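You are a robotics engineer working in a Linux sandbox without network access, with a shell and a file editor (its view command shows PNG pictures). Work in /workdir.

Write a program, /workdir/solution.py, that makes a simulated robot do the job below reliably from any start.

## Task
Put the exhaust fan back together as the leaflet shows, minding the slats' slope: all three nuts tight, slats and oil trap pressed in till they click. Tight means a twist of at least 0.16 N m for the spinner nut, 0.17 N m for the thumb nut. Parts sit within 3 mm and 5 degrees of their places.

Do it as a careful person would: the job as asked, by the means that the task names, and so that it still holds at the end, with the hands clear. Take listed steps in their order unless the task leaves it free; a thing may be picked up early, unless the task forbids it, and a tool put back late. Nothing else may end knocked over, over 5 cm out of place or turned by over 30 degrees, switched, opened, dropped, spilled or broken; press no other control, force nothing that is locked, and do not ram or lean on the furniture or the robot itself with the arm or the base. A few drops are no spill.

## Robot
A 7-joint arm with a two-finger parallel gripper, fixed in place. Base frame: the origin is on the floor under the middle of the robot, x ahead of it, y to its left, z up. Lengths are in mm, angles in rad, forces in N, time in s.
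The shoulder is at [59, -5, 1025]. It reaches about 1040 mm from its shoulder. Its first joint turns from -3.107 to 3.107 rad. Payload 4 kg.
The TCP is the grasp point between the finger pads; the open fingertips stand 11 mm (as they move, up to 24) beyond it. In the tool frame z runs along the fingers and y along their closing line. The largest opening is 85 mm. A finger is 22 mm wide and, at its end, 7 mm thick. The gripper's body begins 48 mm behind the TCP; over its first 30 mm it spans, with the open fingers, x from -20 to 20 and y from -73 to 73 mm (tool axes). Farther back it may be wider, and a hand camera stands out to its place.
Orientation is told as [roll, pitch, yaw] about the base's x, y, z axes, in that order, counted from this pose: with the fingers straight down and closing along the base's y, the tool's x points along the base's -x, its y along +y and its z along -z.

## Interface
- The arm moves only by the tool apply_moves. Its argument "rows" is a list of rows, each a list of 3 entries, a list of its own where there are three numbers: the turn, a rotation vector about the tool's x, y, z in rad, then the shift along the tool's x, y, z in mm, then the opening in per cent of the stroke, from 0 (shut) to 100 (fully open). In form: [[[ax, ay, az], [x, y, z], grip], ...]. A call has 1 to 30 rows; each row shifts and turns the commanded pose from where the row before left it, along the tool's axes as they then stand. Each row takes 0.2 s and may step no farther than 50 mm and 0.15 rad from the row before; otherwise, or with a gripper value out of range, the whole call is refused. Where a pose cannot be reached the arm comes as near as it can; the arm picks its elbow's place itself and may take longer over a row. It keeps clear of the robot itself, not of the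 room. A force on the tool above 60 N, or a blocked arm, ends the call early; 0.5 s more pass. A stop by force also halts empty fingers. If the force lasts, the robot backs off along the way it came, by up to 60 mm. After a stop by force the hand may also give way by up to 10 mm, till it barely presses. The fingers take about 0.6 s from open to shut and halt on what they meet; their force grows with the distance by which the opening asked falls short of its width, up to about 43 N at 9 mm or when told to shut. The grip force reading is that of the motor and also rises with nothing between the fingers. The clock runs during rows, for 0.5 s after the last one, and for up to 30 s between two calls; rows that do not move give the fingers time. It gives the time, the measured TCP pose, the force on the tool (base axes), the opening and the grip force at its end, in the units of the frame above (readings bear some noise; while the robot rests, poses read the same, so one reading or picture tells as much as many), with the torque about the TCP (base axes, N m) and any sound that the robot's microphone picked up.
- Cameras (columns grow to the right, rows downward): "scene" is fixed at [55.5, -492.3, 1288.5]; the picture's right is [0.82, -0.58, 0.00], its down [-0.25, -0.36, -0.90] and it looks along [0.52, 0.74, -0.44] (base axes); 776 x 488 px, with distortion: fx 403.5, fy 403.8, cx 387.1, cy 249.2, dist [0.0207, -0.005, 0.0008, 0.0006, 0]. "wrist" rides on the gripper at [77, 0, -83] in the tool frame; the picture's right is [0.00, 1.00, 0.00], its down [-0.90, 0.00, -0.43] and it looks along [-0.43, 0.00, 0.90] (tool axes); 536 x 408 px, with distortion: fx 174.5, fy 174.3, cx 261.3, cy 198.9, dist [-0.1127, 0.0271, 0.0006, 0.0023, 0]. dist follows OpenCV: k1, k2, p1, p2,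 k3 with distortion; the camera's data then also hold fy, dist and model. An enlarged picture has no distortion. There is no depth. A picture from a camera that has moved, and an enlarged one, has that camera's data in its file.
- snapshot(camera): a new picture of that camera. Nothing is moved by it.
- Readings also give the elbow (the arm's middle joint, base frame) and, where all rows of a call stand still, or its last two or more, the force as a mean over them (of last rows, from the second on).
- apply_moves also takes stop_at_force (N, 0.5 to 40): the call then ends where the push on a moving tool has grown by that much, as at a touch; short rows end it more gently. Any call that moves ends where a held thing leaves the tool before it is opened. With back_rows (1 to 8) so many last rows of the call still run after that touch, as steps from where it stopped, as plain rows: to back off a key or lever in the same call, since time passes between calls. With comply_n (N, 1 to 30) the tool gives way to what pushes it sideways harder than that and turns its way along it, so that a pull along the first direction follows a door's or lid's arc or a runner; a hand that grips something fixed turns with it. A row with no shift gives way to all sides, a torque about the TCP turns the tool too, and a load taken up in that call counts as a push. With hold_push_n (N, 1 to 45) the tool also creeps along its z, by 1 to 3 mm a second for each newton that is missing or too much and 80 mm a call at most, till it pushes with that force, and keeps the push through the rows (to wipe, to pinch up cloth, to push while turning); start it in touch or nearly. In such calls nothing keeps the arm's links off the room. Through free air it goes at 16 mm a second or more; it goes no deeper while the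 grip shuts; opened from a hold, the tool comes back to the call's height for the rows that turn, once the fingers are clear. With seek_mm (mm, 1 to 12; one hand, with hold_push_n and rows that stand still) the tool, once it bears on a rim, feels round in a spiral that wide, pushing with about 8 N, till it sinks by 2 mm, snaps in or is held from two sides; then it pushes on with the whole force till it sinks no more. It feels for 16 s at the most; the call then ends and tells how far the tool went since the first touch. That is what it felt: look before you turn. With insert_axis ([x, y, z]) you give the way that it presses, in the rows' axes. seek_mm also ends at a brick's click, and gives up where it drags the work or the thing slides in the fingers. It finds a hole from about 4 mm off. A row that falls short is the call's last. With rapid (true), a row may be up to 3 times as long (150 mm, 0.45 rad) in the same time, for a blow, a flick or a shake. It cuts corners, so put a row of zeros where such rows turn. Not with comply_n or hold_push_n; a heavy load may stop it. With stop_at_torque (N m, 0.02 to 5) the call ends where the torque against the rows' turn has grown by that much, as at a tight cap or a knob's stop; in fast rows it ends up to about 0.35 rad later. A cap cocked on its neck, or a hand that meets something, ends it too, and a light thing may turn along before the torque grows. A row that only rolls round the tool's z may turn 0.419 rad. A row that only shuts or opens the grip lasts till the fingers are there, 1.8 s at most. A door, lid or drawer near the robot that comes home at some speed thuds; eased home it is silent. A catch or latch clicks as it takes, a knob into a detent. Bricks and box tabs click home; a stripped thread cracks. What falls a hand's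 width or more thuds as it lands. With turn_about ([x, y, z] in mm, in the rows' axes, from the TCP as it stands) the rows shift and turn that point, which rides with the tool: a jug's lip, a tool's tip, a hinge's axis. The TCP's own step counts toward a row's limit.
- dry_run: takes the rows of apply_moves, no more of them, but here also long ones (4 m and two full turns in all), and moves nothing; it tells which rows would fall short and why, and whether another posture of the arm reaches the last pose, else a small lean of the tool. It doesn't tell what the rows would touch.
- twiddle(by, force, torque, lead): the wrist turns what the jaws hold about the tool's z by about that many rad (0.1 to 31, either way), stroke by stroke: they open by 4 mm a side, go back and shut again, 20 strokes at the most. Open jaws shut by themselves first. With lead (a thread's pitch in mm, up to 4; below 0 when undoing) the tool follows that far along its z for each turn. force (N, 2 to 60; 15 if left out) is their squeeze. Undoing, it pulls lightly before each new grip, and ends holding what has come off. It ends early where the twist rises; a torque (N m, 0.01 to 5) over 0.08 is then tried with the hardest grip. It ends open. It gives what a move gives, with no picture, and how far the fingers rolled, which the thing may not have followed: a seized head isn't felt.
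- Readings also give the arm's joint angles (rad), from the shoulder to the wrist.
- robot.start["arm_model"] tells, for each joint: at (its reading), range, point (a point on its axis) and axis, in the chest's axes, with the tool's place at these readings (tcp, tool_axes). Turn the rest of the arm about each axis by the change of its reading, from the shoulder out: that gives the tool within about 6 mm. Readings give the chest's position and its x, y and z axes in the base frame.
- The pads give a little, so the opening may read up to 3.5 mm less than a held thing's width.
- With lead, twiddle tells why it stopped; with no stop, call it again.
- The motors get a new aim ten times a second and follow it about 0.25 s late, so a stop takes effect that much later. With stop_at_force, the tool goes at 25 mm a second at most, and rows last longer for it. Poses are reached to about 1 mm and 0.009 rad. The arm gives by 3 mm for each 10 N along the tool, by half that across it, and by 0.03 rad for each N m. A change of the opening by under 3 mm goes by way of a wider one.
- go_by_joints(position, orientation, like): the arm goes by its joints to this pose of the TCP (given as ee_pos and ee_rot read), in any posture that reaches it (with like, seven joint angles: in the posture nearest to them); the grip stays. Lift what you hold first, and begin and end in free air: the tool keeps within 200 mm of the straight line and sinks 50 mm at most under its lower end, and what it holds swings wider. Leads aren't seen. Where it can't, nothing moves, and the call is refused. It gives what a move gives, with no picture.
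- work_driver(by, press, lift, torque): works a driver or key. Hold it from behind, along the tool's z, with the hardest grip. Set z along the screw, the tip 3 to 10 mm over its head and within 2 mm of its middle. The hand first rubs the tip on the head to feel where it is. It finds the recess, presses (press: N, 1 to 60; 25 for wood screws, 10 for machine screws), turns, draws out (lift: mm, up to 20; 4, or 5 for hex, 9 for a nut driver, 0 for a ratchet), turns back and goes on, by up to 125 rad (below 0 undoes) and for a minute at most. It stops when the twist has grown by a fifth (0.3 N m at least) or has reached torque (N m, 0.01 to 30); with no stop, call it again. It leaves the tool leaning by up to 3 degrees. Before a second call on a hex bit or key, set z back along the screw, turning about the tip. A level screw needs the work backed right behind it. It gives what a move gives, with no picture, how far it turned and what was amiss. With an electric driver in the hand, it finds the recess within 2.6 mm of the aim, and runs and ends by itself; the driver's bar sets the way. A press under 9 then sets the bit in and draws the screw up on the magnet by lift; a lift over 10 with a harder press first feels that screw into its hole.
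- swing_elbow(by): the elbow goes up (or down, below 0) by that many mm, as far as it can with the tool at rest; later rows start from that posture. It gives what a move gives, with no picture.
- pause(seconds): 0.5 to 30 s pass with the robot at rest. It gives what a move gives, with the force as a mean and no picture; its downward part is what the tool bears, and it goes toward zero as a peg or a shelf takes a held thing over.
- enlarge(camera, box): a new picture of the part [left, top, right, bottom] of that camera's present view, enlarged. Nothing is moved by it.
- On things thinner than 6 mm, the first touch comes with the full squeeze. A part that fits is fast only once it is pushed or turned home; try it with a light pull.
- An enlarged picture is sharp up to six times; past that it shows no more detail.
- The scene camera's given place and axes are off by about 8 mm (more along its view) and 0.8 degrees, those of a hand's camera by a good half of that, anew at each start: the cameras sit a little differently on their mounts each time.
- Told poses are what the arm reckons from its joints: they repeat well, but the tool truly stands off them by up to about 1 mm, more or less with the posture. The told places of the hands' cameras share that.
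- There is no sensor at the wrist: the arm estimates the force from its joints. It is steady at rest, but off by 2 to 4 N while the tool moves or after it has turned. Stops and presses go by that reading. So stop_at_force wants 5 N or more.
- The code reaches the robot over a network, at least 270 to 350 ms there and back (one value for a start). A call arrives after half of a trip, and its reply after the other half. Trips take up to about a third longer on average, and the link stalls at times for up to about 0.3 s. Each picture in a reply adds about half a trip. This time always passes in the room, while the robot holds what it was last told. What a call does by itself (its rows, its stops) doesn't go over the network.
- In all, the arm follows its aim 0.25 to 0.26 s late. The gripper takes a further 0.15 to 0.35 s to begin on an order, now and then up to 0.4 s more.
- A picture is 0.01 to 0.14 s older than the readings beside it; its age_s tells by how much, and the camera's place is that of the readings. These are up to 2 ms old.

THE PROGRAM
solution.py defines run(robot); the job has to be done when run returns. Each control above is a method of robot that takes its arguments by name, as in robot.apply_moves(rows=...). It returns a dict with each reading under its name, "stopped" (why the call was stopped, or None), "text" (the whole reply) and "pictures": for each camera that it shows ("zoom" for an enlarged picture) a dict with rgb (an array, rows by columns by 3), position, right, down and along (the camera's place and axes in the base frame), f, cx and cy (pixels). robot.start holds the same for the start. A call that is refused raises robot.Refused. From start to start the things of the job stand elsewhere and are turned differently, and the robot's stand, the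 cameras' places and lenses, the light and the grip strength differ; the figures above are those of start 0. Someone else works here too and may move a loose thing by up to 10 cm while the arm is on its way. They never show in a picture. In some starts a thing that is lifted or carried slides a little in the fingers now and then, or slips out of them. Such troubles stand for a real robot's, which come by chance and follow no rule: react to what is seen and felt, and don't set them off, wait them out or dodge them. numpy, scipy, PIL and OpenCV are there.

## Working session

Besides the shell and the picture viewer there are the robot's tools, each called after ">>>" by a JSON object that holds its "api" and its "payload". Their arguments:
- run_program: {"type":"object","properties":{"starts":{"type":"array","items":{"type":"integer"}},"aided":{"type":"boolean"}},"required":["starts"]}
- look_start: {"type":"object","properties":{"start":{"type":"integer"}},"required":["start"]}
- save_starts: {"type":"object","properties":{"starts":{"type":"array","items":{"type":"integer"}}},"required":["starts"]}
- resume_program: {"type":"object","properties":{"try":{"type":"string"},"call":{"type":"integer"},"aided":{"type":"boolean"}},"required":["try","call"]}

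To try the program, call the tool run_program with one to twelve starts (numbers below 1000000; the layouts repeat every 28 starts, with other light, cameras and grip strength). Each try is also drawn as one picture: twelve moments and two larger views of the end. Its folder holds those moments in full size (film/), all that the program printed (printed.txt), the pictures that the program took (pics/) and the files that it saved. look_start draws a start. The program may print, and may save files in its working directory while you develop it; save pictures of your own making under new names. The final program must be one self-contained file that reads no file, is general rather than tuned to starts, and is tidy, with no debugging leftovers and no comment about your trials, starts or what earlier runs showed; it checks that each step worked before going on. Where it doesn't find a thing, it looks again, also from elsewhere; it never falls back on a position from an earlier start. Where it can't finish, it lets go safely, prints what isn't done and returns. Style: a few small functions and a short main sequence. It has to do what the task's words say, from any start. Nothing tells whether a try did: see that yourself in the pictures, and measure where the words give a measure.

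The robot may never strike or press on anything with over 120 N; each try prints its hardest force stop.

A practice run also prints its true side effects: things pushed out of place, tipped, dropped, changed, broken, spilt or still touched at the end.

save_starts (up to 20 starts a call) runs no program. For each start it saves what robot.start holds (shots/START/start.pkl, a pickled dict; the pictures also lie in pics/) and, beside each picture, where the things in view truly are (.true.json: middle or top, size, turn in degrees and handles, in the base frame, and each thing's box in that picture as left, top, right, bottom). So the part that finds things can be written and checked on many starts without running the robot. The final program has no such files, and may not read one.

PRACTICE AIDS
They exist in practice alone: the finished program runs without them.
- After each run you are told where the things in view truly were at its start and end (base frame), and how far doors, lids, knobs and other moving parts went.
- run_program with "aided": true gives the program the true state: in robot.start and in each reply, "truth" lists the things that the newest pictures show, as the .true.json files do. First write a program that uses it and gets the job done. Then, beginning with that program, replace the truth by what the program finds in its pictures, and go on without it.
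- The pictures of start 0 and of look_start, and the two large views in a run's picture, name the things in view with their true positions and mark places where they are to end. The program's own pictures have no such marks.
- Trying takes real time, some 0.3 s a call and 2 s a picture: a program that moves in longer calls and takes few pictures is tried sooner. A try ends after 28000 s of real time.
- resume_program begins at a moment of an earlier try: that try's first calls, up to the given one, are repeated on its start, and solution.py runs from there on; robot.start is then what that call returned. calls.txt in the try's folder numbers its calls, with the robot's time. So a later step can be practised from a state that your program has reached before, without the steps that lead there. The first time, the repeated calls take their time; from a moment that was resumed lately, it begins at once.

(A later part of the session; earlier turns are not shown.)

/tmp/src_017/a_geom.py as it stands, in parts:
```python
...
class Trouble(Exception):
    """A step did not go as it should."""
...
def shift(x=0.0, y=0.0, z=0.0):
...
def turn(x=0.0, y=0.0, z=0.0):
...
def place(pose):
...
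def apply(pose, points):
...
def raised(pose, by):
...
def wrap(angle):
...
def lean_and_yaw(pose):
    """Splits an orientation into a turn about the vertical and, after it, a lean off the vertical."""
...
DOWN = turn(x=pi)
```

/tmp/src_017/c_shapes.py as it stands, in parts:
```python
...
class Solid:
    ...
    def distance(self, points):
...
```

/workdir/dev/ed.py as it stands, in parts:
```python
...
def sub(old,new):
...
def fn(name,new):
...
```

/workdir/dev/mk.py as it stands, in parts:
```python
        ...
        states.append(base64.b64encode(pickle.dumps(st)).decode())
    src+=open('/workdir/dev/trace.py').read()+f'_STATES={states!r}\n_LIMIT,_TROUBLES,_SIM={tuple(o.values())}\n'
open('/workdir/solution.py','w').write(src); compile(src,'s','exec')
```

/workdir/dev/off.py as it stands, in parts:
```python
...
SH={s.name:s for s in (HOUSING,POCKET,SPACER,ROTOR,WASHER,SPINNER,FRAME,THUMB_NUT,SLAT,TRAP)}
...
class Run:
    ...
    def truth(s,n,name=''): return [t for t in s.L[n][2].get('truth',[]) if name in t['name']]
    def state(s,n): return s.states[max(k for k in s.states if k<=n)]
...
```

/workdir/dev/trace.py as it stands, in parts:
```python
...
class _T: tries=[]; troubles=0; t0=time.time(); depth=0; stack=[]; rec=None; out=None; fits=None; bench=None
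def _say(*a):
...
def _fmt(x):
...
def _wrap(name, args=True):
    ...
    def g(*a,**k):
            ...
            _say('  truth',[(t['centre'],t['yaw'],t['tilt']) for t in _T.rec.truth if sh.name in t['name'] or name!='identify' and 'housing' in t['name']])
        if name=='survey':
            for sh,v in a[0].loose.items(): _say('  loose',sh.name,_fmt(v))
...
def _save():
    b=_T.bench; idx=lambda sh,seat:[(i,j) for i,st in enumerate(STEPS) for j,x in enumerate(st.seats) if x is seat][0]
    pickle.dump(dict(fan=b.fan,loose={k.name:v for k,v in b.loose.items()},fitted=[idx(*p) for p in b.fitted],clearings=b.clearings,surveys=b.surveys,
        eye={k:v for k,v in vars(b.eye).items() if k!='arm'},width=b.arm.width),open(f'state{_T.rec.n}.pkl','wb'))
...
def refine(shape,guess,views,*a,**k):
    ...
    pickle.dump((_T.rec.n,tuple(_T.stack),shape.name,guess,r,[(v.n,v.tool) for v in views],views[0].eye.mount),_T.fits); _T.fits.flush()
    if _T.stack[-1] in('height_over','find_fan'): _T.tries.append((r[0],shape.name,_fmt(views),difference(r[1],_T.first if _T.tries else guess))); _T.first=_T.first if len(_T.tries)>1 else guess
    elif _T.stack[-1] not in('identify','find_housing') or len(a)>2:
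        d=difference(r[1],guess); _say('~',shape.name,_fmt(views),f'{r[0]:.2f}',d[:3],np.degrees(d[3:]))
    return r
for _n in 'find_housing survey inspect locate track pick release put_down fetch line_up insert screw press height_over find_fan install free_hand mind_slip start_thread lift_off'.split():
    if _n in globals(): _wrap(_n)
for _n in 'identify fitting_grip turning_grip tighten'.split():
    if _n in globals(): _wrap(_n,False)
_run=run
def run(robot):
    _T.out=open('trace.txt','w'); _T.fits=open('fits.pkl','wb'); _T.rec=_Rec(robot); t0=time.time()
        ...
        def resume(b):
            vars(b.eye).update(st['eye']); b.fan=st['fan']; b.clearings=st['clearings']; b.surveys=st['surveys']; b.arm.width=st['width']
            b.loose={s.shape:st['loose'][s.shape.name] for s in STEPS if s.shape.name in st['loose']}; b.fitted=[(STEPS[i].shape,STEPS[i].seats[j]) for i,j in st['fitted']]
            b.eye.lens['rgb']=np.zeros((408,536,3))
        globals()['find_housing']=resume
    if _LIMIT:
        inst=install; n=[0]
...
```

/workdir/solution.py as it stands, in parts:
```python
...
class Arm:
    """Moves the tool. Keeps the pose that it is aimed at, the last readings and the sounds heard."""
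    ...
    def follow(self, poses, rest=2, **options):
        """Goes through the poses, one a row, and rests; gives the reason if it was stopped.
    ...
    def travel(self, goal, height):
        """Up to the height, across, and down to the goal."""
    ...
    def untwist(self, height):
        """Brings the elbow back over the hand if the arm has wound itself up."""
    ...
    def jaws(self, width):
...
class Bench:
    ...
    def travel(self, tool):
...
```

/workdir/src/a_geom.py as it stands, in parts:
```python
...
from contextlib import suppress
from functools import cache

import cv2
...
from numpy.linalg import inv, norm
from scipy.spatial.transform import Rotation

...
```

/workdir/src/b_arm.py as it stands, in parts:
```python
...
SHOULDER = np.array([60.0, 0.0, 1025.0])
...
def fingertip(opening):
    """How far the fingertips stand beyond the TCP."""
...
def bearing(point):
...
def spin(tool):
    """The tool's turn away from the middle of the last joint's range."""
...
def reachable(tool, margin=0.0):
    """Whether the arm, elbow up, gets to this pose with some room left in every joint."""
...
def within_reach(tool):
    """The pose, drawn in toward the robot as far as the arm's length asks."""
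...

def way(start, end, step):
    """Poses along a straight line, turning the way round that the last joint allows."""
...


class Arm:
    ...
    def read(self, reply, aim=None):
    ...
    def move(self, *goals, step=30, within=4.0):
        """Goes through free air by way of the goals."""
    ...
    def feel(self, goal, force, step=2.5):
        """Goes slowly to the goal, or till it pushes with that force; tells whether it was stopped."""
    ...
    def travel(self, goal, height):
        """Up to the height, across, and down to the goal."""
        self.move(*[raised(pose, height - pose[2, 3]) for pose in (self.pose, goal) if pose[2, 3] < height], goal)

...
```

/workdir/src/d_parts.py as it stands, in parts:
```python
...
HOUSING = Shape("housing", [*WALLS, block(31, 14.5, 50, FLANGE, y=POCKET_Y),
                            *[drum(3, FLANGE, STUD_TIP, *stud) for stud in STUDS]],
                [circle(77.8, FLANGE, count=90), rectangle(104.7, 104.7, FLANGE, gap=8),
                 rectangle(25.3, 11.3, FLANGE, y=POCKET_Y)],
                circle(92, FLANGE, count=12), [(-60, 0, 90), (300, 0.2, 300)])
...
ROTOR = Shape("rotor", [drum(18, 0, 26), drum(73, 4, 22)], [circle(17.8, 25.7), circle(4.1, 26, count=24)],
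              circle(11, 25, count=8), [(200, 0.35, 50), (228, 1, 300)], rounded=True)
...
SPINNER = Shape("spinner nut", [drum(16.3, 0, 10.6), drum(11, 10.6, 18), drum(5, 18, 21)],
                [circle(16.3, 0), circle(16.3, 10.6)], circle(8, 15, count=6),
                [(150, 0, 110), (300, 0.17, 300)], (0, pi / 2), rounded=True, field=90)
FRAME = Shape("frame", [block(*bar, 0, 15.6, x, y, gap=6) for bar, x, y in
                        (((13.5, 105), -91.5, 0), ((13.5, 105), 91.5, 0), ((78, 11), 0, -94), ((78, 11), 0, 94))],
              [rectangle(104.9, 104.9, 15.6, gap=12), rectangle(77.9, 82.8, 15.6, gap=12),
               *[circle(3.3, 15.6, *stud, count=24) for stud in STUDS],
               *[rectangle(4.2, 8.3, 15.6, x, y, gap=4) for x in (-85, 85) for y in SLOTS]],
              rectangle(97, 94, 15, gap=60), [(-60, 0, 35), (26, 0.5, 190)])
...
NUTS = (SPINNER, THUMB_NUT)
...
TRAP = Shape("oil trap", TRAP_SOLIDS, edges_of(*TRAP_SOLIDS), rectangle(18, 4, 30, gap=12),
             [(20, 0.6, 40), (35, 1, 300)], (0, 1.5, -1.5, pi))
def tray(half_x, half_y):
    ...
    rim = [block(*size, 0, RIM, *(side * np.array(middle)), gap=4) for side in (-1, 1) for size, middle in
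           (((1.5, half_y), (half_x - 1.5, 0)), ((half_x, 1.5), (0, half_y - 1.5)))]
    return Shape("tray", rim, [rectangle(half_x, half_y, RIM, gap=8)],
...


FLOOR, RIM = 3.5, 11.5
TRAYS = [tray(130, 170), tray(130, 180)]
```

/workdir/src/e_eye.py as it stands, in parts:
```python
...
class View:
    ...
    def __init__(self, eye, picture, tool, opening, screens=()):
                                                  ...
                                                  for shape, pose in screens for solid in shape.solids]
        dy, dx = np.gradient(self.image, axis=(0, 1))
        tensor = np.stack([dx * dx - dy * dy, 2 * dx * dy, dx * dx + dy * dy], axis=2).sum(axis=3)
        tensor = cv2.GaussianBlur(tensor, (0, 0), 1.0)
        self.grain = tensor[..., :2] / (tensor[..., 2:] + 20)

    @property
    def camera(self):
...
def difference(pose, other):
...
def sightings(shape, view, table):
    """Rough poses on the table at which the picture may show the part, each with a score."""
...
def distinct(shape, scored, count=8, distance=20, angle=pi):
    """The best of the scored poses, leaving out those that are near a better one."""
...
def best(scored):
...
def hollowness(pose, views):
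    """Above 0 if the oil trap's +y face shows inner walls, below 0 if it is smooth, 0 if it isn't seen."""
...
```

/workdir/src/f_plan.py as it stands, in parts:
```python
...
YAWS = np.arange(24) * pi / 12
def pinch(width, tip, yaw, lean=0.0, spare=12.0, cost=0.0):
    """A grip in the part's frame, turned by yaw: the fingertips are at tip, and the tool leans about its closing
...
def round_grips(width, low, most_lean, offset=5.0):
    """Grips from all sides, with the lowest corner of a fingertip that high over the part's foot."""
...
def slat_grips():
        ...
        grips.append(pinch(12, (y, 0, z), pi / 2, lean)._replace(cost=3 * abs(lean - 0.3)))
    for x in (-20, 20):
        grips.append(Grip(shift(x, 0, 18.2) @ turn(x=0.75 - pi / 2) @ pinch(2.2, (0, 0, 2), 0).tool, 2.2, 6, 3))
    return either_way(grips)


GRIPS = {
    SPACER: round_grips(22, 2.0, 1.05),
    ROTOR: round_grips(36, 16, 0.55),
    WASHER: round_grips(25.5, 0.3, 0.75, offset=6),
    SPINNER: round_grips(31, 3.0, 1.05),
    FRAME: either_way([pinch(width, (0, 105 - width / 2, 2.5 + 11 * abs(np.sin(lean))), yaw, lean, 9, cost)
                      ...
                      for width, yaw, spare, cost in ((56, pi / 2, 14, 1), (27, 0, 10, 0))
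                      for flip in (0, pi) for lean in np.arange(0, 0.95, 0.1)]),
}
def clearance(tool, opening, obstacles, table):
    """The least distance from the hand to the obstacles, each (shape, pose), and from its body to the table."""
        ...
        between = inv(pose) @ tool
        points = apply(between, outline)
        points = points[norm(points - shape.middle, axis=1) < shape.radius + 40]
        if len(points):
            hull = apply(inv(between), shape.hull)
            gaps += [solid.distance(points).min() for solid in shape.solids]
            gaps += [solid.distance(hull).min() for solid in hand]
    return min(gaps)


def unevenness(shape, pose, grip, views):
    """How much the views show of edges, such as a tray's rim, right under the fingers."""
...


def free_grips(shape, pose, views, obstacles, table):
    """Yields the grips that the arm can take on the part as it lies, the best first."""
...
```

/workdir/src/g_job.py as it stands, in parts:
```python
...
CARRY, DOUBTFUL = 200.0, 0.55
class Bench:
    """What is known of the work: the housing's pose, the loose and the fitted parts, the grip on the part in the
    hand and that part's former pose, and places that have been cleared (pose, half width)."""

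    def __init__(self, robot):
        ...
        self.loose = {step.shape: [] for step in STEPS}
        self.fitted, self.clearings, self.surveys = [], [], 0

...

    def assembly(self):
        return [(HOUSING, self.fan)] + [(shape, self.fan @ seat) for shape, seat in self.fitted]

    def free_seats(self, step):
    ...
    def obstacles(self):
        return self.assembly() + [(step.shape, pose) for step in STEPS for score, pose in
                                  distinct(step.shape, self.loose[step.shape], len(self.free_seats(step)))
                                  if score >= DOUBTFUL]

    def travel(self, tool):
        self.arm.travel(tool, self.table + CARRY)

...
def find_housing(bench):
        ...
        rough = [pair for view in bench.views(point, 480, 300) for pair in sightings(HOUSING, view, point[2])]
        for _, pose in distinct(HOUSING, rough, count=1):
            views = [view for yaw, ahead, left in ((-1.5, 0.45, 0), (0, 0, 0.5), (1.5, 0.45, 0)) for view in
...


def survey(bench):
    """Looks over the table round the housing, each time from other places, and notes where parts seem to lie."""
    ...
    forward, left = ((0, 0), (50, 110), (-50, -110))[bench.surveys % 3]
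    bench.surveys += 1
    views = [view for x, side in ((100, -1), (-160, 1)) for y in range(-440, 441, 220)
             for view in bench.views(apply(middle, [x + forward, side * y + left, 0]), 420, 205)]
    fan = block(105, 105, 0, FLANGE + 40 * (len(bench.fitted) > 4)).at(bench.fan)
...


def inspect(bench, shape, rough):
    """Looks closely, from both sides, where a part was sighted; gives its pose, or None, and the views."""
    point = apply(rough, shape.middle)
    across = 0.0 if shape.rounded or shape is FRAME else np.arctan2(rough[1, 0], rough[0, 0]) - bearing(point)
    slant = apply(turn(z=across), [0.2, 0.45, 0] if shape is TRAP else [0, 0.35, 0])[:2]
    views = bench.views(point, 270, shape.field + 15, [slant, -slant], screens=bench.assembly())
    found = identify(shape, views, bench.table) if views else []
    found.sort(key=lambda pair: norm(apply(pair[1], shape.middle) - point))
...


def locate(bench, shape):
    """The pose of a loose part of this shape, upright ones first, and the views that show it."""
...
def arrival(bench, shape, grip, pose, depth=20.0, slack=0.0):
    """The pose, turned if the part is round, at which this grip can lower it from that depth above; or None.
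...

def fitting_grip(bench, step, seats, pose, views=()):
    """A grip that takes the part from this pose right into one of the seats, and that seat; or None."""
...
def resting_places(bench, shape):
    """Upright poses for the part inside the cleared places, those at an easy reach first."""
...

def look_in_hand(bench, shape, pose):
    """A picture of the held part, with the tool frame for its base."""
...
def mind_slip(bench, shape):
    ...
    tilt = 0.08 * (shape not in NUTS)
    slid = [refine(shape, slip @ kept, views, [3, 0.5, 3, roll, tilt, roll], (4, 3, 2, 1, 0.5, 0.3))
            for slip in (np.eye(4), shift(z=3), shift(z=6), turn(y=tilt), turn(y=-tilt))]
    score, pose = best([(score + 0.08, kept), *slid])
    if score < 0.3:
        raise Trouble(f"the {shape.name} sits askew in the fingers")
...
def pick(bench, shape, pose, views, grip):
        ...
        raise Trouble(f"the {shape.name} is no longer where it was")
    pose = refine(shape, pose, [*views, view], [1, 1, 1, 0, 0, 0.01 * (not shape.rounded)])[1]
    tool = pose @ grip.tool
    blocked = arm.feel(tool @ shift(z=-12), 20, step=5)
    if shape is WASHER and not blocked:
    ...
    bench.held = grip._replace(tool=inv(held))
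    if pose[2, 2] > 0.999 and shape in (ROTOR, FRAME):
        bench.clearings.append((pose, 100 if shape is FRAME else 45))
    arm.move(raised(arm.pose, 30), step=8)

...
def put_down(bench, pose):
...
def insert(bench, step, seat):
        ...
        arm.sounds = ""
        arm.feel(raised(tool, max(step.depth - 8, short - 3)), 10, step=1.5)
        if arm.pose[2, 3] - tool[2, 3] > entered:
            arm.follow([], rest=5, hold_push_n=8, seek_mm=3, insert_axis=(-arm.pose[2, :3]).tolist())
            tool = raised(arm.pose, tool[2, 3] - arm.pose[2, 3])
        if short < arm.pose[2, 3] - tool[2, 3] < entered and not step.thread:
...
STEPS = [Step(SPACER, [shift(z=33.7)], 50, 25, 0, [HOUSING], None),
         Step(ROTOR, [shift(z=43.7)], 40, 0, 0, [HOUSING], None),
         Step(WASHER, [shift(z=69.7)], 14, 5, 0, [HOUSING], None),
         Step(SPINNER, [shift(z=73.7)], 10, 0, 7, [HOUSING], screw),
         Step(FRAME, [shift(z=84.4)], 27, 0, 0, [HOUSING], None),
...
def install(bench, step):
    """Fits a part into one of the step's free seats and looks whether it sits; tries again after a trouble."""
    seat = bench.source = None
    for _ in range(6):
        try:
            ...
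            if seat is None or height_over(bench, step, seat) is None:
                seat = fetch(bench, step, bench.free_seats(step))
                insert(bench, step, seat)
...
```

```bash
cd /workdir && cp -r src /tmp/src_019 && python3 - <<'E'
exec(open('dev/ed.py').read())
# parts
sub('''FLOOR, RIM = 3.5, 11.5
TRAYS''','''FLOOR, RIM = 3.8, 11.0
TRAYS''')
sub("(((1.5, half_y), (half_x - 1.5, 0)), ((half_x, 1.5), (0, half_y - 1.5)))]","(((1.5, half_y - 1), (half_x - 2.5, 0)), ((half_x - 1, 1.5), (0, half_y - 2.5)))]")
# eye
sub('''        dy, dx = np.gradient(self.image, axis=(0, 1))
        tensor = np.stack([dx * dx - dy * dy, 2 * dx * dy, dx * dx + dy * dy], axis=2).sum(axis=3)
        tensor = cv2.GaussianBlur(tensor, (0, 0), 1.0)
        self.grain = tensor[..., :2] / (tensor[..., 2:] + 20)

''','''
    @cached_property
    def grain(self):
        """For each pixel, the doubled direction of the edge there."""
        dy, dx = np.gradient(self.image, axis=(0, 1))
        tensor = np.stack([dx * dx - dy * dy, 2 * dx * dy, dx * dx + dy * dy], axis=2).sum(axis=3)
        tensor = cv2.GaussianBlur(tensor, (0, 0), 1.0)
        return tensor[..., :2] / (tensor[..., 2:] + 20)

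''')
sub("from functools import cache\n","from functools import cache, cached_property\n")
fn('identify','''
def identify(shape, views, table, floor):
    """The parts of this shape that the views show, the surest first, each with its score.
    floor gives the height of the table or tray under a pose."""
    def fit(guess, tilt=0.15, rise=4.0):
        return refine(shape, guess, views, [4, 4, rise, tilt, tilt, 0.1], reaches=(4, 3, 2, 1, 0.5))

    rough = [pair for view in views for pair in sightings(shape, view, table)]
    fitted = [fit(guess) for _, guess in distinct(shape, rough, count=20, distance=8, angle=0.35)]
    found = []
    for score, pose in distinct(shape, fitted, count=5, distance=18):
        if shape is TRAP:
            pose = max(pose, pose @ turn(z=pi), key=lambda either: hollowness(either, views))
        elif not shape.rounded:
            score, pose = best([fit(pose), fit(pose @ turn(z=pi))])
        lean, yaw = lean_and_yaw(pose)
        if norm(lean) < (0.45 if shape in NUTS else 2 / shape.radius):
            level = shift(*place(pose)) @ turn(z=yaw)
            pose = best([fit(level, tilt=0), fit(raised(level, floor(level) - level[2, 3]), tilt=0, rise=0.02)])[1]
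        found.append((score, pose))
    return [(score, pose) for score, pose in found if score > (0.5 if pose[2, 2] > 0.9 else 0.6)]
''')
# arm
sub('''def way(start, end, step):''','''def overhead(tool, height):
    """The pose raised to that height, and righted as far as the arm needs it there."""
    lean, yaw = lean_and_yaw(tool @ DOWN)
    poses = [within_reach(shift(*place(tool)[:2], height) @ turn(*share * lean) @ turn(z=yaw) @ DOWN)
             for share in np.linspace(1, 0, 11)]
    return next((pose for pose in poses if reachable(pose, margin=-4)), poses[0])


def way(start, end, step):''')
sub("self.move(*[raised(pose, height - pose[2, 3]) for pose in (self.pose, goal) if pose[2, 3] < height], goal)",
    "self.move(*[overhead(pose, height) for pose in (self.pose, goal) if pose[2, 3] < height], goal)")
# plan
s=open('src/f_plan.py').read(); a=s.index('def unevenness'); open('src/f_plan.py','w').write(s[:a]+'''def free_grips(shape, pose, obstacles, table, tried):
    """The grips that the arm can take on the part as it lies, the best first. Those like a tool pose that has been
    tried come late."""
    rated = []
    for grip in GRIPS[shape]:
        tool, wide = pose @ grip.tool, (grip.width + grip.spare) / 2 + 7.5
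        corners = apply(tool, [(x, y, fingertip(grip.width)) for x in (-11, 11) for y in (-wide, wide)])
        if not (tool[2, 2] < -0.5 and corners[:, 2].min() > apply(pose, shape.hull)[:, 2].min() - 0.5
                and reachable(tool) and reachable(raised(tool, 25))):
            continue
        cost = (grip.cost + 0.1 * abs(spin(tool)) + 3 * (1 + tool[2, 2]) + 8 * shape.rounded * abs(tool[2, 1])
                + sum(2 * np.exp(-norm(difference(tool, other) / [15, 15, 15, 0.8, 0.8, 0.8]) ** 2) for other in tried))
        for spare, extra in ((grip.spare, 0), (5, 2)):
            gap = clearance(tool, grip.width + spare, obstacles, table)
            if gap > 1:
                rated.append((cost + extra + 2 / min(gap, 8), grip._replace(spare=spare)))
                break
    return [grip for _, grip in sorted(rated, key=lambda pair: pair[0])]
''')
sub('''        points = apply(between, outline)
        points = points[norm(points - shape.middle, axis=1) < shape.radius + 40]
        if len(points):
            hull = apply(inv(between), shape.hull)
            gaps += [solid.distance(points).min() for solid in shape.solids]
            gaps += [solid.distance(hull).min() for solid in hand]''','''        points, hull = apply(between, outline), apply(inv(between), shape.hull)
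        points, hull = points[norm(points - shape.middle, axis=1) < shape.radius + 40], hull[norm(hull, axis=1) < 200]
        if len(points) and len(hull):
            gaps += [solid.distance(points).min() for solid in shape.solids]
            gaps += [solid.distance(hull).min() for solid in hand]''')
sub("WASHER: round_grips(25.5, 0.3, 0.75, offset=6)","WASHER: round_grips(25.5, 0.3, 1.05, offset=6)")
sub("for flip in (0, pi) for lean in np.arange(0, 0.95, 0.1)]","for flip in (0, pi) for lean in np.arange(0, 1.95 if cost else 0.95, 0.1)]")
sub('''    for x in (-20, 20):
        grips.append''','''    for lean in np.arange(0.95, 2, 0.2):
        for side in (-1, 1):
            grips.append(pinch(12, (side * (3 - 11 * abs(np.cos(lean))), 0, 25), pi / 2, side * lean))
    for x in (-20, 20):
        grips.append''')
# job
sub('''    """What is known of the work: the housing's pose, the loose and the fitted parts, the grip on the part in the
    hand and that part's former pose, and places that have been cleared (pose, half width)."""''',
'''    """What is known of the work: the housing's pose, the trays, the loose and the fitted parts, the grip on the part
    in the hand, that part's former pose, and the tool poses that have been tried on it."""''')
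sub("self.fitted, self.clearings, self.surveys = [], [], 0","self.trays, self.fitted, self.tried, self.surveys = [], [], [], 0")
sub('''    def assembly(self):''','''    def off_trays(self, pose):
        """How far the pose is outside the nearest tray; below 0 inside."""
        return min([(abs(place(inv(at) @ pose)) - shape.hull.max(axis=0))[:2].max() for shape, at in self.trays],
                   default=np.inf)

    def floor(self, pose):
        return self.table + FLOOR * (self.off_trays(pose) < 0)

    def assembly(self):''')
sub('''        return self.assembly() + [(step.shape, pose) for step in STEPS for score, pose in
                                  distinct(step.shape, self.loose[step.shape], len(self.free_seats(step)))
                                  if score >= DOUBTFUL]''','''        loose = [(step.shape, pose) for step in STEPS for score, pose in
                 distinct(step.shape, self.loose[step.shape], len(self.free_seats(step))) if score >= DOUBTFUL]
        return self.assembly() + self.trays + loose''')
sub('''        for _, pose in distinct(HOUSING, rough, count=1):''','''        for _, pose in distinct(HOUSING, [pair for pair in rough if pair[0] > 0.5], count=1):''')
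sub('''def survey(bench):''','''def find_trays(bench):
    """Finds the trays on both sides of the housing, by colour alone, since their metal mirrors the light."""
    middle, found = shift(*place(bench.fan)) @ turn(z=bearing(place(bench.fan))), []
    for y in (270, -270):
        views = bench.views(apply(middle, [-20, y, 0]), 450, 330, [(0, 0.2), (0, -0.2)], screens=bench.assembly())
        for view in views:
            view.image = 300 * (view.image + 3) / (view.image + 3).sum(axis=2, keepdims=True)
        rough = [pair for view in views for pair in sightings(TRAYS[0], view, bench.table)]
        found += [(*refine(shape, guess, views, [10, 10, 0.1, 0, 0, 0.05], (10, 8, 5, 3, 2, 1)), shape)
                  for _, guess in distinct(TRAYS[0], rough, count=4, distance=10, angle=0.1) for shape in TRAYS]
    bench.trays = []
    for score, pose, shape in sorted(found, key=lambda fit: -fit[0]):
        if score > 0.55 and bench.off_trays(pose) > 100:
            bench.trays.append((shape, pose))


def survey(bench):''')
sub('''    bench.surveys += 1
''','''    bench.surveys += 1
    find_trays(bench)
''')
sub('''    views = bench.views(point, 270, shape.field + 15, [slant, -slant], screens=bench.assembly())
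    found = identify(shape, views, bench.table) if views else []''','''    height = 270 if bench.off_trays(rough) < 150 else 390
    views = bench.views(point, height, shape.field + 15, [slant, -slant], screens=bench.assembly())
    found = identify(shape, views, bench.table, bench.floor) if views else []''')
sub('''    """Looks closely, from both sides, where a part was sighted; gives its pose, or None, and the views."""''',
'''    """Looks closely, from both sides, where a part was sighted; gives its pose, or None, and the views.
    Far from the trays, where tall things may stand, the hand stays higher."""''')
s=open('src/g_job.py').read(); a=s.index('def fitting_grip'); b=s.index('def look_in_hand')
open('src/g_job.py','w').write(s[:a]+'''def resting_places(bench, shape, stances):
    """Poses for the part in these stances on free spots of the trays, those at an easy reach first."""
    others = np.concatenate([apply(pose, other.hull) for other, pose in bench.obstacles()])
    spots = [pose @ shift(x, y, FLOOR) for _, pose in bench.trays for x in (-70, 0, 70) for y in (-100, -40, 0, 40, 100)]
    poses = []
    for spot in sorted(spots, key=lambda spot: abs(norm((place(spot) - SHOULDER)[:2]) - 600)):
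        for yaw in YAWS[:1 if shape.rounded else None:3]:
            near = abs(apply(inv(spot @ turn(z=yaw)), others)[:, :2])
            poses += [spot @ turn(z=yaw) @ stance for stance in stances
                      if (near - abs(apply(stance, shape.hull)[:, :2]).max(axis=0)).max(axis=1).min() > 18]
    return poses[:40 * len(stances)]


def fitting_grip(bench, step, grips, pose):
    """One of the grips that takes the part right into a free seat, and that seat; or None."""
    for seat in sorted(bench.free_seats(step), key=lambda seat: -norm(place(bench.fan @ seat) - SHOULDER)):
        for grip in grips[:40]:
            if grip.width > 5 and arrival(bench, step.shape, grip, bench.fan @ seat, step.depth, step.slack) is not None:
                return grip, seat
    return None


def route(bench, step, pose, stops):
    """How to get the part from this pose into a seat, laying it down that many times for a new grip.
    Gives the first grip and the seat or the resting pose to which it takes the part; or None."""
    shape = step.shape
    grips = free_grips(shape, pose, bench.obstacles(), bench.table, bench.tried)
    if stops == 0 or not grips:
        return fitting_grip(bench, step, grips)
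    rests = resting_places(bench, shape, shape.stances[:1 if stops == 1 or shape.rounded else 3])
    if shape is FRAME and pose[2, 2] > 0.999:
        rests = [pose @ turn(z=yaw) for yaw in (pi / 2, -pi / 2)] + rests
    for grip in grips[:20]:
        goals = [arrival(bench, shape, grip, rest) for rest in rests]
        for goal in goals:
            if goal is not None and route(bench, step, goal, stops - 1):
                return grip, goal
        rests = [rest for rest, goal in zip(rests, goals) if goal is None]
    return None


'''.replace('def fitting_grip(bench, step, grips, pose)','def fitting_grip(bench, step, grips)')+s[b:])
fn('fetch','''
def fetch(bench, step):
    """Picks a part up so that it can go into a free seat; gives that seat."""
    for _ in range(4):
        bench.source, views = locate(bench, step.shape)
        for stops in range(3):
            if choice := route(bench, step, bench.source, stops):
                break
        else:
            raise Trouble(f"the {step.shape.name} can't be gripped where it lies")
        grip, goal = choice
        pick(bench, step.shape, bench.source, views, grip)
        if stops == 0:
            return goal
        put_down(bench, goal)
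        bench.loose[step.shape].append((1.0, goal))
    raise Trouble(f"the {step.shape.name} won't stand up")
''')
sub("seat = fetch(bench, step, bench.free_seats(step))","seat = fetch(bench, step)")
sub("    seat = bench.source = None\n","    seat, bench.source, bench.tried = None, None, []\n")
sub('''    if pose[2, 2] > 0.999 and shape in (ROTOR, FRAME):
        bench.clearings.append((pose, 100 if shape is FRAME else 45))
''','')
sub('''    pose = refine(shape, pose, [*views, view], [1, 1, 1, 0, 0, 0.01 * (not shape.rounded)])[1]
    tool = pose @ grip.tool
''','''    rise = 0.02 if abs(pose[2, 3] - bench.floor(pose)) < 0.5 else 1
    pose = refine(shape, pose, [*views, view], [1, 1, rise, 0, 0, 0.01 * (not shape.rounded)])[1]
    tool = pose @ grip.tool
    bench.tried += [tool, tool @ turn(z=pi)]
''')
sub('''    slid = [refine(shape, slip @ kept, views, [3, 0.5, 3, roll, tilt, roll], (4, 3, 2, 1, 0.5, 0.3))
            for slip in (np.eye(4), shift(z=3), shift(z=6), turn(y=tilt), turn(y=-tilt))]
    score, pose = best([(score + 0.08, kept), *slid])
    if score < 0.3:''','''    slips = [*[shift(z=z) for z in range(-6, 7, 3)], turn(y=tilt), turn(y=-tilt)]
    pose = kept
    for spread in ([0.03, 0.5, 3, roll, 0.002, roll], [3, 0.5, 3, roll, tilt, roll]):
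        slid = [refine(shape, slip @ kept, views, spread, (3, 2, 1, 0.5, 0.3)) for slip in slips]
        score, pose = best([(score + 0.07, pose), *slid])
    if score < 0.4:''')
sub('''        arm.feel(raised(tool, max(step.depth - 8, short - 3)), 10, step=1.5)
''','''        arm.feel(raised(tool, max(step.depth - 8, short - 3)), 10, step=1.5)
        if step.thread and arm.pose[2, 3] - tool[2, 3] < short - 1.2:
            arm.feel(raised(tool, short - 6), 8, step=1.5)
''')
s=open('dev/trace.py').read()
s=s.replace("clearings=b.clearings","trays=[(TRAYS.index(a),p) for a,p in b.trays]").replace("b.clearings=st['clearings']","b.trays=[(TRAYS[a],p) for a,p in st.get('trays',[])]")
s=s.replace("            b.eye.lens['rgb']=np.zeros((408,536,3))\n","            b.eye.lens['rgb']=np.zeros((408,536,3))\n            if not b.trays: find_trays(b)\n")
s=s.replace("'find_housing survey inspect","'find_housing find_trays survey inspect").replace("'identify fitting_grip turning_grip tighten'","'identify tighten'").replace("not in('identify','find_housing') or","not in('identify','find_housing','find_trays') or")
s=s.replace("        if name=='survey':","        if name=='find_trays': _say('  trays',[(TRAYS.index(x),_fmt(p)) for x,p in a[0].trays])\n        if name=='survey':")
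s=s.replace("_run=run\n","""_route=route
def route(b,step,pose,stops):
    _T.depth+=1; c=time.process_time(); r=_route(b,step,pose,stops); _T.depth-=1
    if _T.depth==0: _say('< route',stops,_fmt(r),r and f'spare {r[0].spare}',f'cpu{time.process_time()-c:.0f}')
    return r
_run=run
""").replace("in('height_over','find_fan'): _T.tries","in('height_over','find_fan'): _T.tries")
open('dev/trace.py','w').write(s)
E
cat > dev/t_route.py <<'E'
"replans each pick of a run with true trays:  t_route.py run [run ...] [only=name]"
exec(open('/workdir/dev/off.py').read())
import re
only=[a[5:] for a in sys.argv[1:] if a.startswith('only=')]
def bench_at(R,n):
    st=R.state(n); b=Bench.__new__(Bench); b.fan=st['fan']; b.tried=[]; b.held=None
    if not any(st['loose'].values()): st=dict(st,loose=R.states[sorted(R.states)[1]]['loose'])
    b.loose={s.shape:list(st['loose'][s.shape.name]) for s in STEPS}; b.fitted=[(STEPS[i].shape,STEPS[i].seats[j]) for i,j in st['fitted']]
    tr={t['name']:t for k in range(40) for t in R.truth(k,'tray')}
    b.trays=[(TRAYS[a],p) for a,p in st['trays']] if st.get('trays') else [(TRAYS[int('rotor' in k)],shift(*t['centre'][:2],b.table)@turn(z=np.radians(t['yaw']))) for k,t in tr.items()]
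    return b
if __name__=='__main__':
  for run in [a for a in sys.argv[1:] if '=' not in a]:
    R=Run(run); out=[]; seen=[]
    for m in re.finditer(r'^ *(\d+) .*< locate \[<(\S+) (\S+) (\S+) y(\S+) l(\S+)>',open(f'/workdir/runs/{run}/trace.txt').read(),re.M):
        n=int(m[1]); p=np.array(m.groups()[1:4],float)
        if any(norm(p-q)<3 for q in seen): continue
        seen.append(p); f=min((f for f in R.F if f[0]==n and f[1][-1]=='identify'),key=lambda f:norm((place(f[4][1])-p)*[1,1,.1])); sh=SH[f[2]]; P=f[4][1].copy(); P[2,3]=p[2]
        if only and not any(o in sh.name for o in only): continue
        if sh is TRAP and abs(wrap(lean_and_yaw(P)[1]-np.radians(float(m[5]))))>1: P=P@turn(z=pi)
        if sh.rounded and P[2,2]<.999: P=P@turn(z=np.arctan2(P[2,1],P[2,0]))
        b=bench_at(R,n); step=[s for s in STEPS if s.shape is sh][0]; t0=time.process_time()
        b.loose[sh]=[x for x in b.loose[sh] if norm(apply(x[1],sh.middle)-apply(P,sh.middle))>25]
        for stops in range(3):
            if c:=route(b,step,P,stops): break
        dt=time.process_time()-t0
        out.append(f"{sh.name[:4]}{'^%.0f'%float(m[6]) if P[2,2]<.99 else ''} "+(f"{'T'*stops}{np.arccos(-c[0].tool[2,2]):.1f}/{c[0].width:.0f}{'n' if c[0].spare==5 else ''} g{min(9,clearance(P@c[0].tool,c[0].width+c[0].spare,b.obstacles(),b.table)):.0f}" if c else 'FAIL')+(f' {dt:.0f}s' if dt>4 else ''))
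    print(run[9:],len(b.trays) if out else '',' | '.join(out),flush=True)
E
python3 dev/t_route.py 019_start5 019_start10 019_start12 019_start14 > /tmp/o1 2>&1 & python3 dev/t_route.py 019_start21 019_start22 019_start6 019_start7; wait; cat /tmp/o1
```

```text
21 2 spac 0.2/22 g9 | roto 0.0/36 g9 | wash^22 0.8/26 g1 | spin 0.2/31 g9 | fram 0.0/22 g9 | thum 0.1/24 g7 | thum 0.0/24 g6
22 2 spac 0.0/22 g9 | roto 0.0/36 g9 | wash 0.0/26 g8 | spin 0.0/31 g9 | fram 0.0/22 g9 | thum 0.1/24 g9 | thum 0.0/24 g9 | slat 0.0/20 g9 | slat 0.3/12 g8 | slat 0.3/12 g8 | slat 0.3/12 g9 | slat^89 T0.6/12 g9 | slat 0.3/12 g9 | oil  0.1/27 g9
6 2 spac 0.0/22 g9 | roto 0.0/36 g9 | wash^53 0.8/26 g2 | spin 0.1/31 g3 | fram 0.0/27 g7 | thum 0.1/24 g9 | thum 0.0/24 g4 | slat 0.0/20 g9 | slat 0.3/12 g9 | slat 0.0/20 g9 | slat 0.3/12 g9 | slat 0.0/20 g9 | oil  0.0/27 g9
7 2 spac 0.0/22 g9 | roto 0.0/36 g9 | roto FAIL | wash^43 0.6/26 g1 | spin 0.0/31 g5
5 2 spac 0.1/22 g9 | roto 0.0/36 g9 | wash^16 0.2/26 g4 | spin 0.2/31 g6 | fram T0.0/27 g7 | thum 0.0/24 g9 | thum 0.4/24 g9 | thum 0.1/24 g6 | slat 0.0/20 g5 | slat 0.0/20 g9 | slat 0.0/20 g4 | slat 0.0/20 g9 | slat^88 TT1.5/12 g9
10 2 spac 0.0/22 g9 | roto 0.0/36 g9 | wash 0.0/26 g9 | spin 0.0/31 g9 | fram 0.0/22 g9 | thum 0.0/24 g9 | thum 0.0/24 g2 | slat 0.2/12 g9 | slat 0.2/12 g9 | slat 0.2/12 g9 | slat 0.0/20 g9 | slat 0.0/20 g9 | oil ^86 T1.0/56 g9
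12 2 spac 0.0/22 g9 | roto 0.0/36 g9 | wash^52 0.8/26 g2
14 2 spac 0.0/22 g9 | roto 0.2/36 g9 | wash 0.0/26 g4 | spin FAIL | spin FAIL | fram 0.1/27 g7 | thum 0.3/24 g9 | thum 0.2/24 g9 | slat 0.3/12n g3
```

```bash
cd /workdir && cat > /tmp/a.py <<'E'
import sys; __name__='x'
exec(open('/workdir/dev/t_route.py').read())
R=Run('019_start14'); b=bench_at(R,124); b.loose[SPINNER]=[]; P=shift(844.8,-360.2,741)
print([(s.name,place(p).round()) for s,p in b.obstacles() if norm(place(p)-place(P))<150])
for i,lean in enumerate(np.arange(0,1.05,.1)):
    o=[]
    for g,y in zip(GRIPS[SPINNER][24*i:24*i+24],YAWS):
        T=P@g.tool
        if reachable(T): o.append(f"{np.degrees(wrap(y)):.0f}:{clearance(T,36,b.trays,b.table):.0f}/{clearance(T,36,[x for x in b.obstacles() if x[0] not in TRAYS],b.table):.0f}")
    print(round(lean,1),*o)
G=free_grips(SPINNER,P,b.obstacles(),b.table,[]); print(len(G)); rs=resting_places(b,SPINNER,SPINNER.stances[:1]); print([place(r)[:2].round().tolist() for r in rs])
E
python3 /tmp/a.py
```

```text
[('oil trap', array([ 780., -374.,  743.]))]
0.0
0.1
0.2
0.3
0.4
0.5 0:-3/5 -45:-2/-9 -30:-3/-8 -15:-3/-2
0.6 0:-3/2 -60:0/-4 -45:-2/-9 -30:-3/-9 -15:-3/-5
0.7 0:-3/0 15:-3/-4 -60:0/-6 -45:-2/-9 -30:-3/-9 -15:-3/-8
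0.8 0:-3/-3 15:-3/-7 -60:-0/-9 -45:-2/-9
0.9 0:-3/-4 15:-3/-7 -60:-1/-8
1.0 15:-3/-8 -75:1/2 -60:-1/-8
1
[[603.0, 282.0], [602.0, 352.0], [601.0, 422.0], [702.0, 354.0], [805.0, -140.0], [742.0, 355.0], [805.0, -210.0], [805.0, -280.0]]
```

```bash
cd /workdir && python3 dev/mk.py final && cat >> solution.py <<'E'

def run(robot):
    arm = Arm(robot); arm.untwist(1105)
    nut = shift(596, -161, 740) @ turn(z=-pi / 2)
    arm.width = 43
    arm.travel(raised(nut @ pinch(30, (0, 0, 30), 0).tool, 10), 940)
    for low in (19, 17.5, 16, 14.5, 13, 12, 11, 9):
        T = nut @ pinch(30, (0, 0, low), 0).tool
        arm.move(T, step=4, within=0.4); z = arm.pose[2, 3]
        arm.jaws(0); a = arm.opening; z2 = arm.pose[2, 3]
        arm.follow(way(arm.aim, raised(T, 8), 3)); b = arm.opening
        t = [t["centre"] for t in robot.snapshot(camera="wrist")["truth"] if "spinner" in t["name"]]
        print(low, round(z - 740 - fingertip(a), 1), round(z2 - z, 1), a, b, t)
        arm.follow(way(arm.aim, T, 3)); arm.jaws(43)
E
```

```text
(no output)
```

>>> {"api": "run_program", "payload": {"starts": [2], "aided": true}}

```text
start 2: the program ran to its end; ended at 120 s after 67 calls; force stops 0; side effects: none; picture: runs/022_start2/film.png
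truly, at the start (base frame, mm): fan housing middle [645.0, 254.0, 795.0], turned 91.0 degrees; shaft spacer middle [519.0, 743.0, 745.0], turned 166.0 degrees; fan rotor middle [702.0, 30.0, 757.0], turned -90.0 degrees; fibre washer middle [450.0, 371.0, 742.0], turned -152.0 degrees; louvre frame middle [646.0, 530.0, 752.0], turned -92.0 degrees; spinner nut middle [596.0, -161.0, 750.0], turned -58.0 degrees; thumb nut middle [429.0, 220.0, 747.0], turned -54.0 degrees; thumb nut middle [454.0, 303.0, 747.0], turned 94.0 degrees; louvre slat middle [416.0, 24.0, 760.0], turned 76.0 degrees; louvre slat middle [490.0, -10.0, 762.0], turned -90.0 degrees; louvre slat middle [527.0, -10.0, 762.0], turned -90.0 degrees; louvre slat middle [564.0, -10.0, 762.0], turned -90.0 degrees; louvre slat middle [601.0, -10.0, 762.0], turned -90.0 degrees; oil trap middle [694.0, -218.0, 762.0], turned 77.0 degrees; rotor tray middle [605.0, -10.0, 745.0], turned -90.0 degrees
truly, at the end (base frame, mm): fan housing middle [645.0, 254.0, 795.0], turned 91.0 degrees; shaft spacer middle [519.0, 743.0, 745.0], turned 166.0 degrees; fan rotor middle [702.0, 30.0, 757.0], turned -90.0 degrees; fibre washer middle [450.0, 371.0, 742.0], turned -152.0 degrees; louvre frame middle [646.0, 530.0, 752.0], turned -92.0 degrees; spinner nut middle [596.0, -163.0, 750.0], turned -65.0 degrees; thumb nut middle [429.0, 220.0, 747.0], turned -54.0 degrees; thumb nut middle [454.0, 303.0, 747.0], turned 94.0 degrees; louvre slat middle [416.0, 24.0, 760.0], turned 76.0 degrees; louvre slat middle [490.0, -10.0, 762.0], turned -90.0 degrees; louvre slat middle [527.0, -10.0, 762.0], turned -90.0 degrees; louvre slat middle [564.0, -10.0, 762.0], turned -90.0 degrees; louvre slat middle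 [601.0, -10.0, 762.0], turned -90.0 degrees; oil trap middle [694.0, -218.0, 762.0], turned 77.0 degrees; rotor tray middle [605.0, -10.0, 745.0], turned -90.0 degrees; fan leaflet middle [973.0, 31.0, 873.0], turned -72.0 degrees
19 18.1 2.4 0.0 0.0 [[597.0, -161.0, 750.0]]
17.5 17.1 3.2 0.0 0.0 [[597.0, -162.0, 750.0]]
16 14.9 5.4 0.0 0.0 [[597.0, -162.0, 750.0]]
14.5 13.9 6.4 0.0 0.0 [[597.0, -163.0, 750.0]]
13 12.6 3.8 21.7 0.0 [[597.0, -163.0, 750.0]]
12 11.8 8.3 0.0 0.0 [[597.0, -162.0, 750.0]]
11 10.8 5.2 22.8 0.0 [[598.0, -163.0, 750.0]]
9 9.2 0.0 30.0 30.0 [[595.0, -162.0, 758.0]]
```

```bash
cd /workdir && python3 - <<'E'
exec(open('dev/ed.py').read())
fn('resting_places','''
def room(shape, pose, others):
    """How far, seen from above, the part stands from the nearest of these points."""
    return others.query(apply(pose, np.r_[shape.hull, shape.core])[:, :2])[0].min()


def resting_places(bench, shape, stances):
    """Poses for the part in these stances on free spots of the trays, those at an easy reach first."""
    spots = [at @ shift(x, y, FLOOR) for _, at in bench.trays for x in (-70, 0, 70) for y in (-100, -40, 0, 40, 100)]
    spots.sort(key=lambda spot: abs(norm((place(spot) - SHOULDER)[:2]) - 600))
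    poses = [spot @ turn(z=yaw) @ stance for spot in spots for yaw in YAWS[:1 if shape.rounded else None:3]
             for stance in stances]
    others = bench.outlines()
    return [pose for pose in poses if room(shape, pose, others) > 18][:40 * len(stances)]
''')
sub('''    def travel(self, tool):
        self.arm''','''    def outlines(self):
        return KDTree(np.concatenate([apply(pose, shape.hull)[:, :2] for shape, pose in self.obstacles()]))

    def travel(self, tool):
        self.arm''')
sub("from scipy.spatial.transform import Rotation","from scipy.spatial import KDTree\nfrom scipy.spatial.transform import Rotation")
fn('fetch','''
def draw_clear(bench, step, pose):
    """Draws a round part that is hemmed in, with shut fingers on its top, to where it can be gripped.
    Gives its new pose, or None if there is no such place."""
    shape, arm, others = step.shape, bench.arm, bench.outlines()
    flat = shift(*apply(pose, shape.middle)[:2], bench.floor(pose))
    pulls = [apply(turn(z=yaw), [22, 0, 0]) for yaw in YAWS[::2]]
    for pull in sorted(pulls, key=lambda pull: -room(shape, shift(*pull) @ flat, others))[:4]:
        tools = [shift(*apply(pose, 2 * shape.middle) - 0.2 * pull) @ grip.tool for grip in round_grips(0, 0, 0.95, 9)]
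        tool = next((tool for tool in sorted(tools, key=lambda tool: tool[2, 2] + 0.02 * abs(spin(tool))) if all(
            reachable(end) and clearance(end, 0, bench.obstacles(), bench.table) > 1
            for end in (tool, shift(*pull) @ tool))), None)
        if tool is not None and route(bench, step, shift(*pull) @ flat, 0):
            arm.width = 0
            bench.travel(raised(tool, 12))
            arm.feel(raised(tool, -5), 6, step=1)
            arm.follow(way(raised(arm.pose, -1.5), shift(*pull) @ raised(arm.pose, -1.5), 2))
            arm.move(raised(arm.pose, 30), step=10)
            return shift(*pull) @ flat
    return None


def fetch(bench, step):
    """Picks a part up so that it can go into a free seat; gives that seat."""
    shape = step.shape
    for _ in range(5):
        pose, views = locate(bench, shape)
        bench.source, choice, rest = pose, route(bench, step, pose, 0), None
        if shape.rounded and shape is not ROTOR and pose[2, 2] > 0.5 and not choice:
            rest = draw_clear(bench, step, pose)
        if rest is None:
            grip, rest = choice or route(bench, step, pose, 1) or route(bench, step, pose, 2) or (None, None)
            if grip is None:
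                raise Trouble(f"the {shape.name} can't be gripped where it lies")
            pick(bench, shape, pose, views, grip)
            if choice:
                return choice[1]
            put_down(bench, rest)
        bench.loose[shape].append((1.0, rest))
    raise Trouble(f"the {shape.name} won't lie so that it can be fitted")
''')
s=open('dev/trace.py').read().replace("'find_housing find_trays","'find_housing draw_clear find_trays"); open('dev/trace.py','w').write(s)
E
ls runs/019_start14/state* runs/019_start12/state* runs/019_start10/state* runs/019_start21/state* runs/019_start7/state*| sed 's/runs.019_start//; s/.pkl//' | tr '\n' ' '; python3 dev/mk.py limit=1 troubles=3 019_start14:120 019_start12:91 019_start5:515 019_start10:518 019_start7:129
```

```text
10/state121 10/state15 10/state188 10/state217 10/state292 10/state372 10/state401 10/state430 10/state459 10/state489 10/state518 10/state63 10/state92 12/state15 12/state64 12/state91 14/state120 14/state15 14/state293 14/state322 14/state482 14/state626 14/state63 14/state92 21/state120 21/state14 21/state197 21/state227 21/state304 21/state63 21/state90 7/state129 7/state15 7/state62 7/state97 019_start14 resume at call 119
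019_start12 resume at call 90
019_start5 resume at call 514
019_start10 resume at call 517
019_start7 resume at call 128
```

>>> {"api": "resume_program", "payload": {"try": "runs/019_start14", "call": 119, "aided": true}}

```text
start 14: the program ran to its end; ended at 518 s after 95 calls; force stops 0; side effects: none; picture: runs/023_start14/film.png
truly, at the start (base frame, mm): fan housing middle [719.0, 72.0, 795.0], turned -81.0 degrees; shaft spacer middle [511.0, 365.0, 745.0], turned 72.0 degrees; fan rotor middle [802.0, -170.0, 757.0], turned -90.0 degrees; fibre washer middle [569.0, 497.0, 742.0], turned 78.0 degrees; louvre frame middle [747.0, 355.0, 752.0], turned -89.0 degrees; spinner nut middle [845.0, -361.0, 750.0], turned 159.0 degrees; thumb nut middle [554.0, 124.0, 747.0], turned 99.0 degrees; thumb nut middle [523.0, 63.0, 747.0], turned 156.0 degrees; louvre slat middle [553.0, -210.0, 762.0], turned -90.0 degrees; louvre slat middle [590.0, -210.0, 762.0], turned -90.0 degrees; louvre slat middle [627.0, -229.0, 762.0], turned -89.0 degrees; louvre slat middle [664.0, -210.0, 762.0], turned -90.0 degrees; louvre slat middle [701.0, -210.0, 762.0], turned -90.0 degrees; oil trap middle [781.0, -375.0, 762.0], turned 35.0 degrees; rotor tray middle [705.0, -210.0, 745.0], turned -90.0 degrees
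truly, at the end (base frame, mm): fan housing middle [717.0, 72.0, 795.0], turned -81.0 degrees; fan rotor middle [734.0, 74.0, 797.0], turned -65.0 degrees; louvre frame middle [747.0, 355.0, 752.0], turned -89.0 degrees; spinner nut middle [732.0, 74.0, 825.0], turned -161.0 degrees; thumb nut middle [554.0, 124.0, 747.0], turned 99.0 degrees; thumb nut middle [523.0, 63.0, 747.0], turned 156.0 degrees; louvre slat middle [553.0, -210.0, 762.0], turned -90.0 degrees; louvre slat middle [590.0, -210.0, 762.0], turned -90.0 degrees; louvre slat middle [627.0, -229.0, 762.0], turned -89.0 degrees; louvre slat middle [664.0, -210.0, 762.0], turned -90.0 degrees; louvre slat middle [701.0, -210.0, 762.0], turned -90.0 degrees; oil trap middle [781.0, -375.0, 762.0], turned 35.0 degrees; rotor tray middle [705.0, -210.0, 745.0], turned -90.0 degrees
Stopped: dev limit. Not fitted: 1 frame, 2 thumb nut, 5 slat, 1 oil trap.
sim 518 real 480 cpu 19 calls 95
```

>>> {"api": "resume_program", "payload": {"try": "runs/019_start12", "call": 90, "aided": true}}

```text
start 12: the program ran to its end; ended at 291 s after 40 calls; force stops 0; side effects: none; picture: runs/024_start12/film.png
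truly, at the start (base frame, mm): fan housing middle [657.0, 109.0, 795.0], turned -90.0 degrees; shaft spacer middle [499.0, 145.0, 745.0], turned -73.0 degrees; fan rotor middle [756.0, -126.0, 757.0], turned -90.0 degrees; fibre washer middle [599.0, 257.0, 751.0], turned -113.0 degrees; louvre frame middle [690.0, 390.0, 752.0], turned -90.0 degrees; spinner nut middle [731.0, -238.0, 754.0], turned 50.0 degrees; thumb nut middle [463.0, 525.0, 747.0], turned 153.0 degrees; thumb nut middle [446.0, 416.0, 747.0], turned -1.0 degrees; louvre slat middle [507.0, -164.0, 762.0], turned -90.0 degrees; louvre slat middle [544.0, -164.0, 762.0], turned -90.0 degrees; louvre slat middle [581.0, -164.0, 762.0], turned -90.0 degrees; louvre slat middle [618.0, -165.0, 762.0], turned -90.0 degrees; louvre slat middle [655.0, -165.0, 762.0], turned -90.0 degrees; oil trap middle [809.0, -331.0, 762.0], turned 172.0 degrees; frame tray middle [645.0, 390.0, 746.0], turned -90.0 degrees
truly, at the end (base frame, mm): fan housing middle [657.0, 109.0, 795.0], turned -90.0 degrees; fan rotor middle [673.0, 109.0, 797.0], turned -62.0 degrees; fibre washer middle [671.0, 109.0, 812.0], turned 38.0 degrees; louvre frame middle [690.0, 390.0, 752.0], turned -90.0 degrees; spinner nut middle [731.0, -238.0, 754.0], turned 50.0 degrees; thumb nut middle [463.0, 525.0, 747.0], turned 153.0 degrees; thumb nut middle [446.0, 416.0, 747.0], turned -1.0 degrees; louvre slat middle [507.0, -164.0, 762.0], turned -90.0 degrees; louvre slat middle [544.0, -164.0, 762.0], turned -90.0 degrees; louvre slat middle [581.0, -164.0, 762.0], turned -90.0 degrees; louvre slat middle [618.0, -165.0, 762.0], turned -90.0 degrees; louvre slat middle [655.0, -165.0, 762.0], turned -90.0 degrees; oil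 trap middle [809.0, -331.0, 762.0], turned 172.0 degrees; rotor tray middle [659.0, -165.0, 745.0], turned -90.0 degrees
Stopped: dev limit. Not fitted: 1 spinner nut, 1 frame, 2 thumb nut, 5 slat, 1 oil trap.
sim 290 real 138 cpu 16 calls 40
```

```bash
cd /workdir; ls runs | tail -3
```

```text
022_start2
023_start14
024_start12
```

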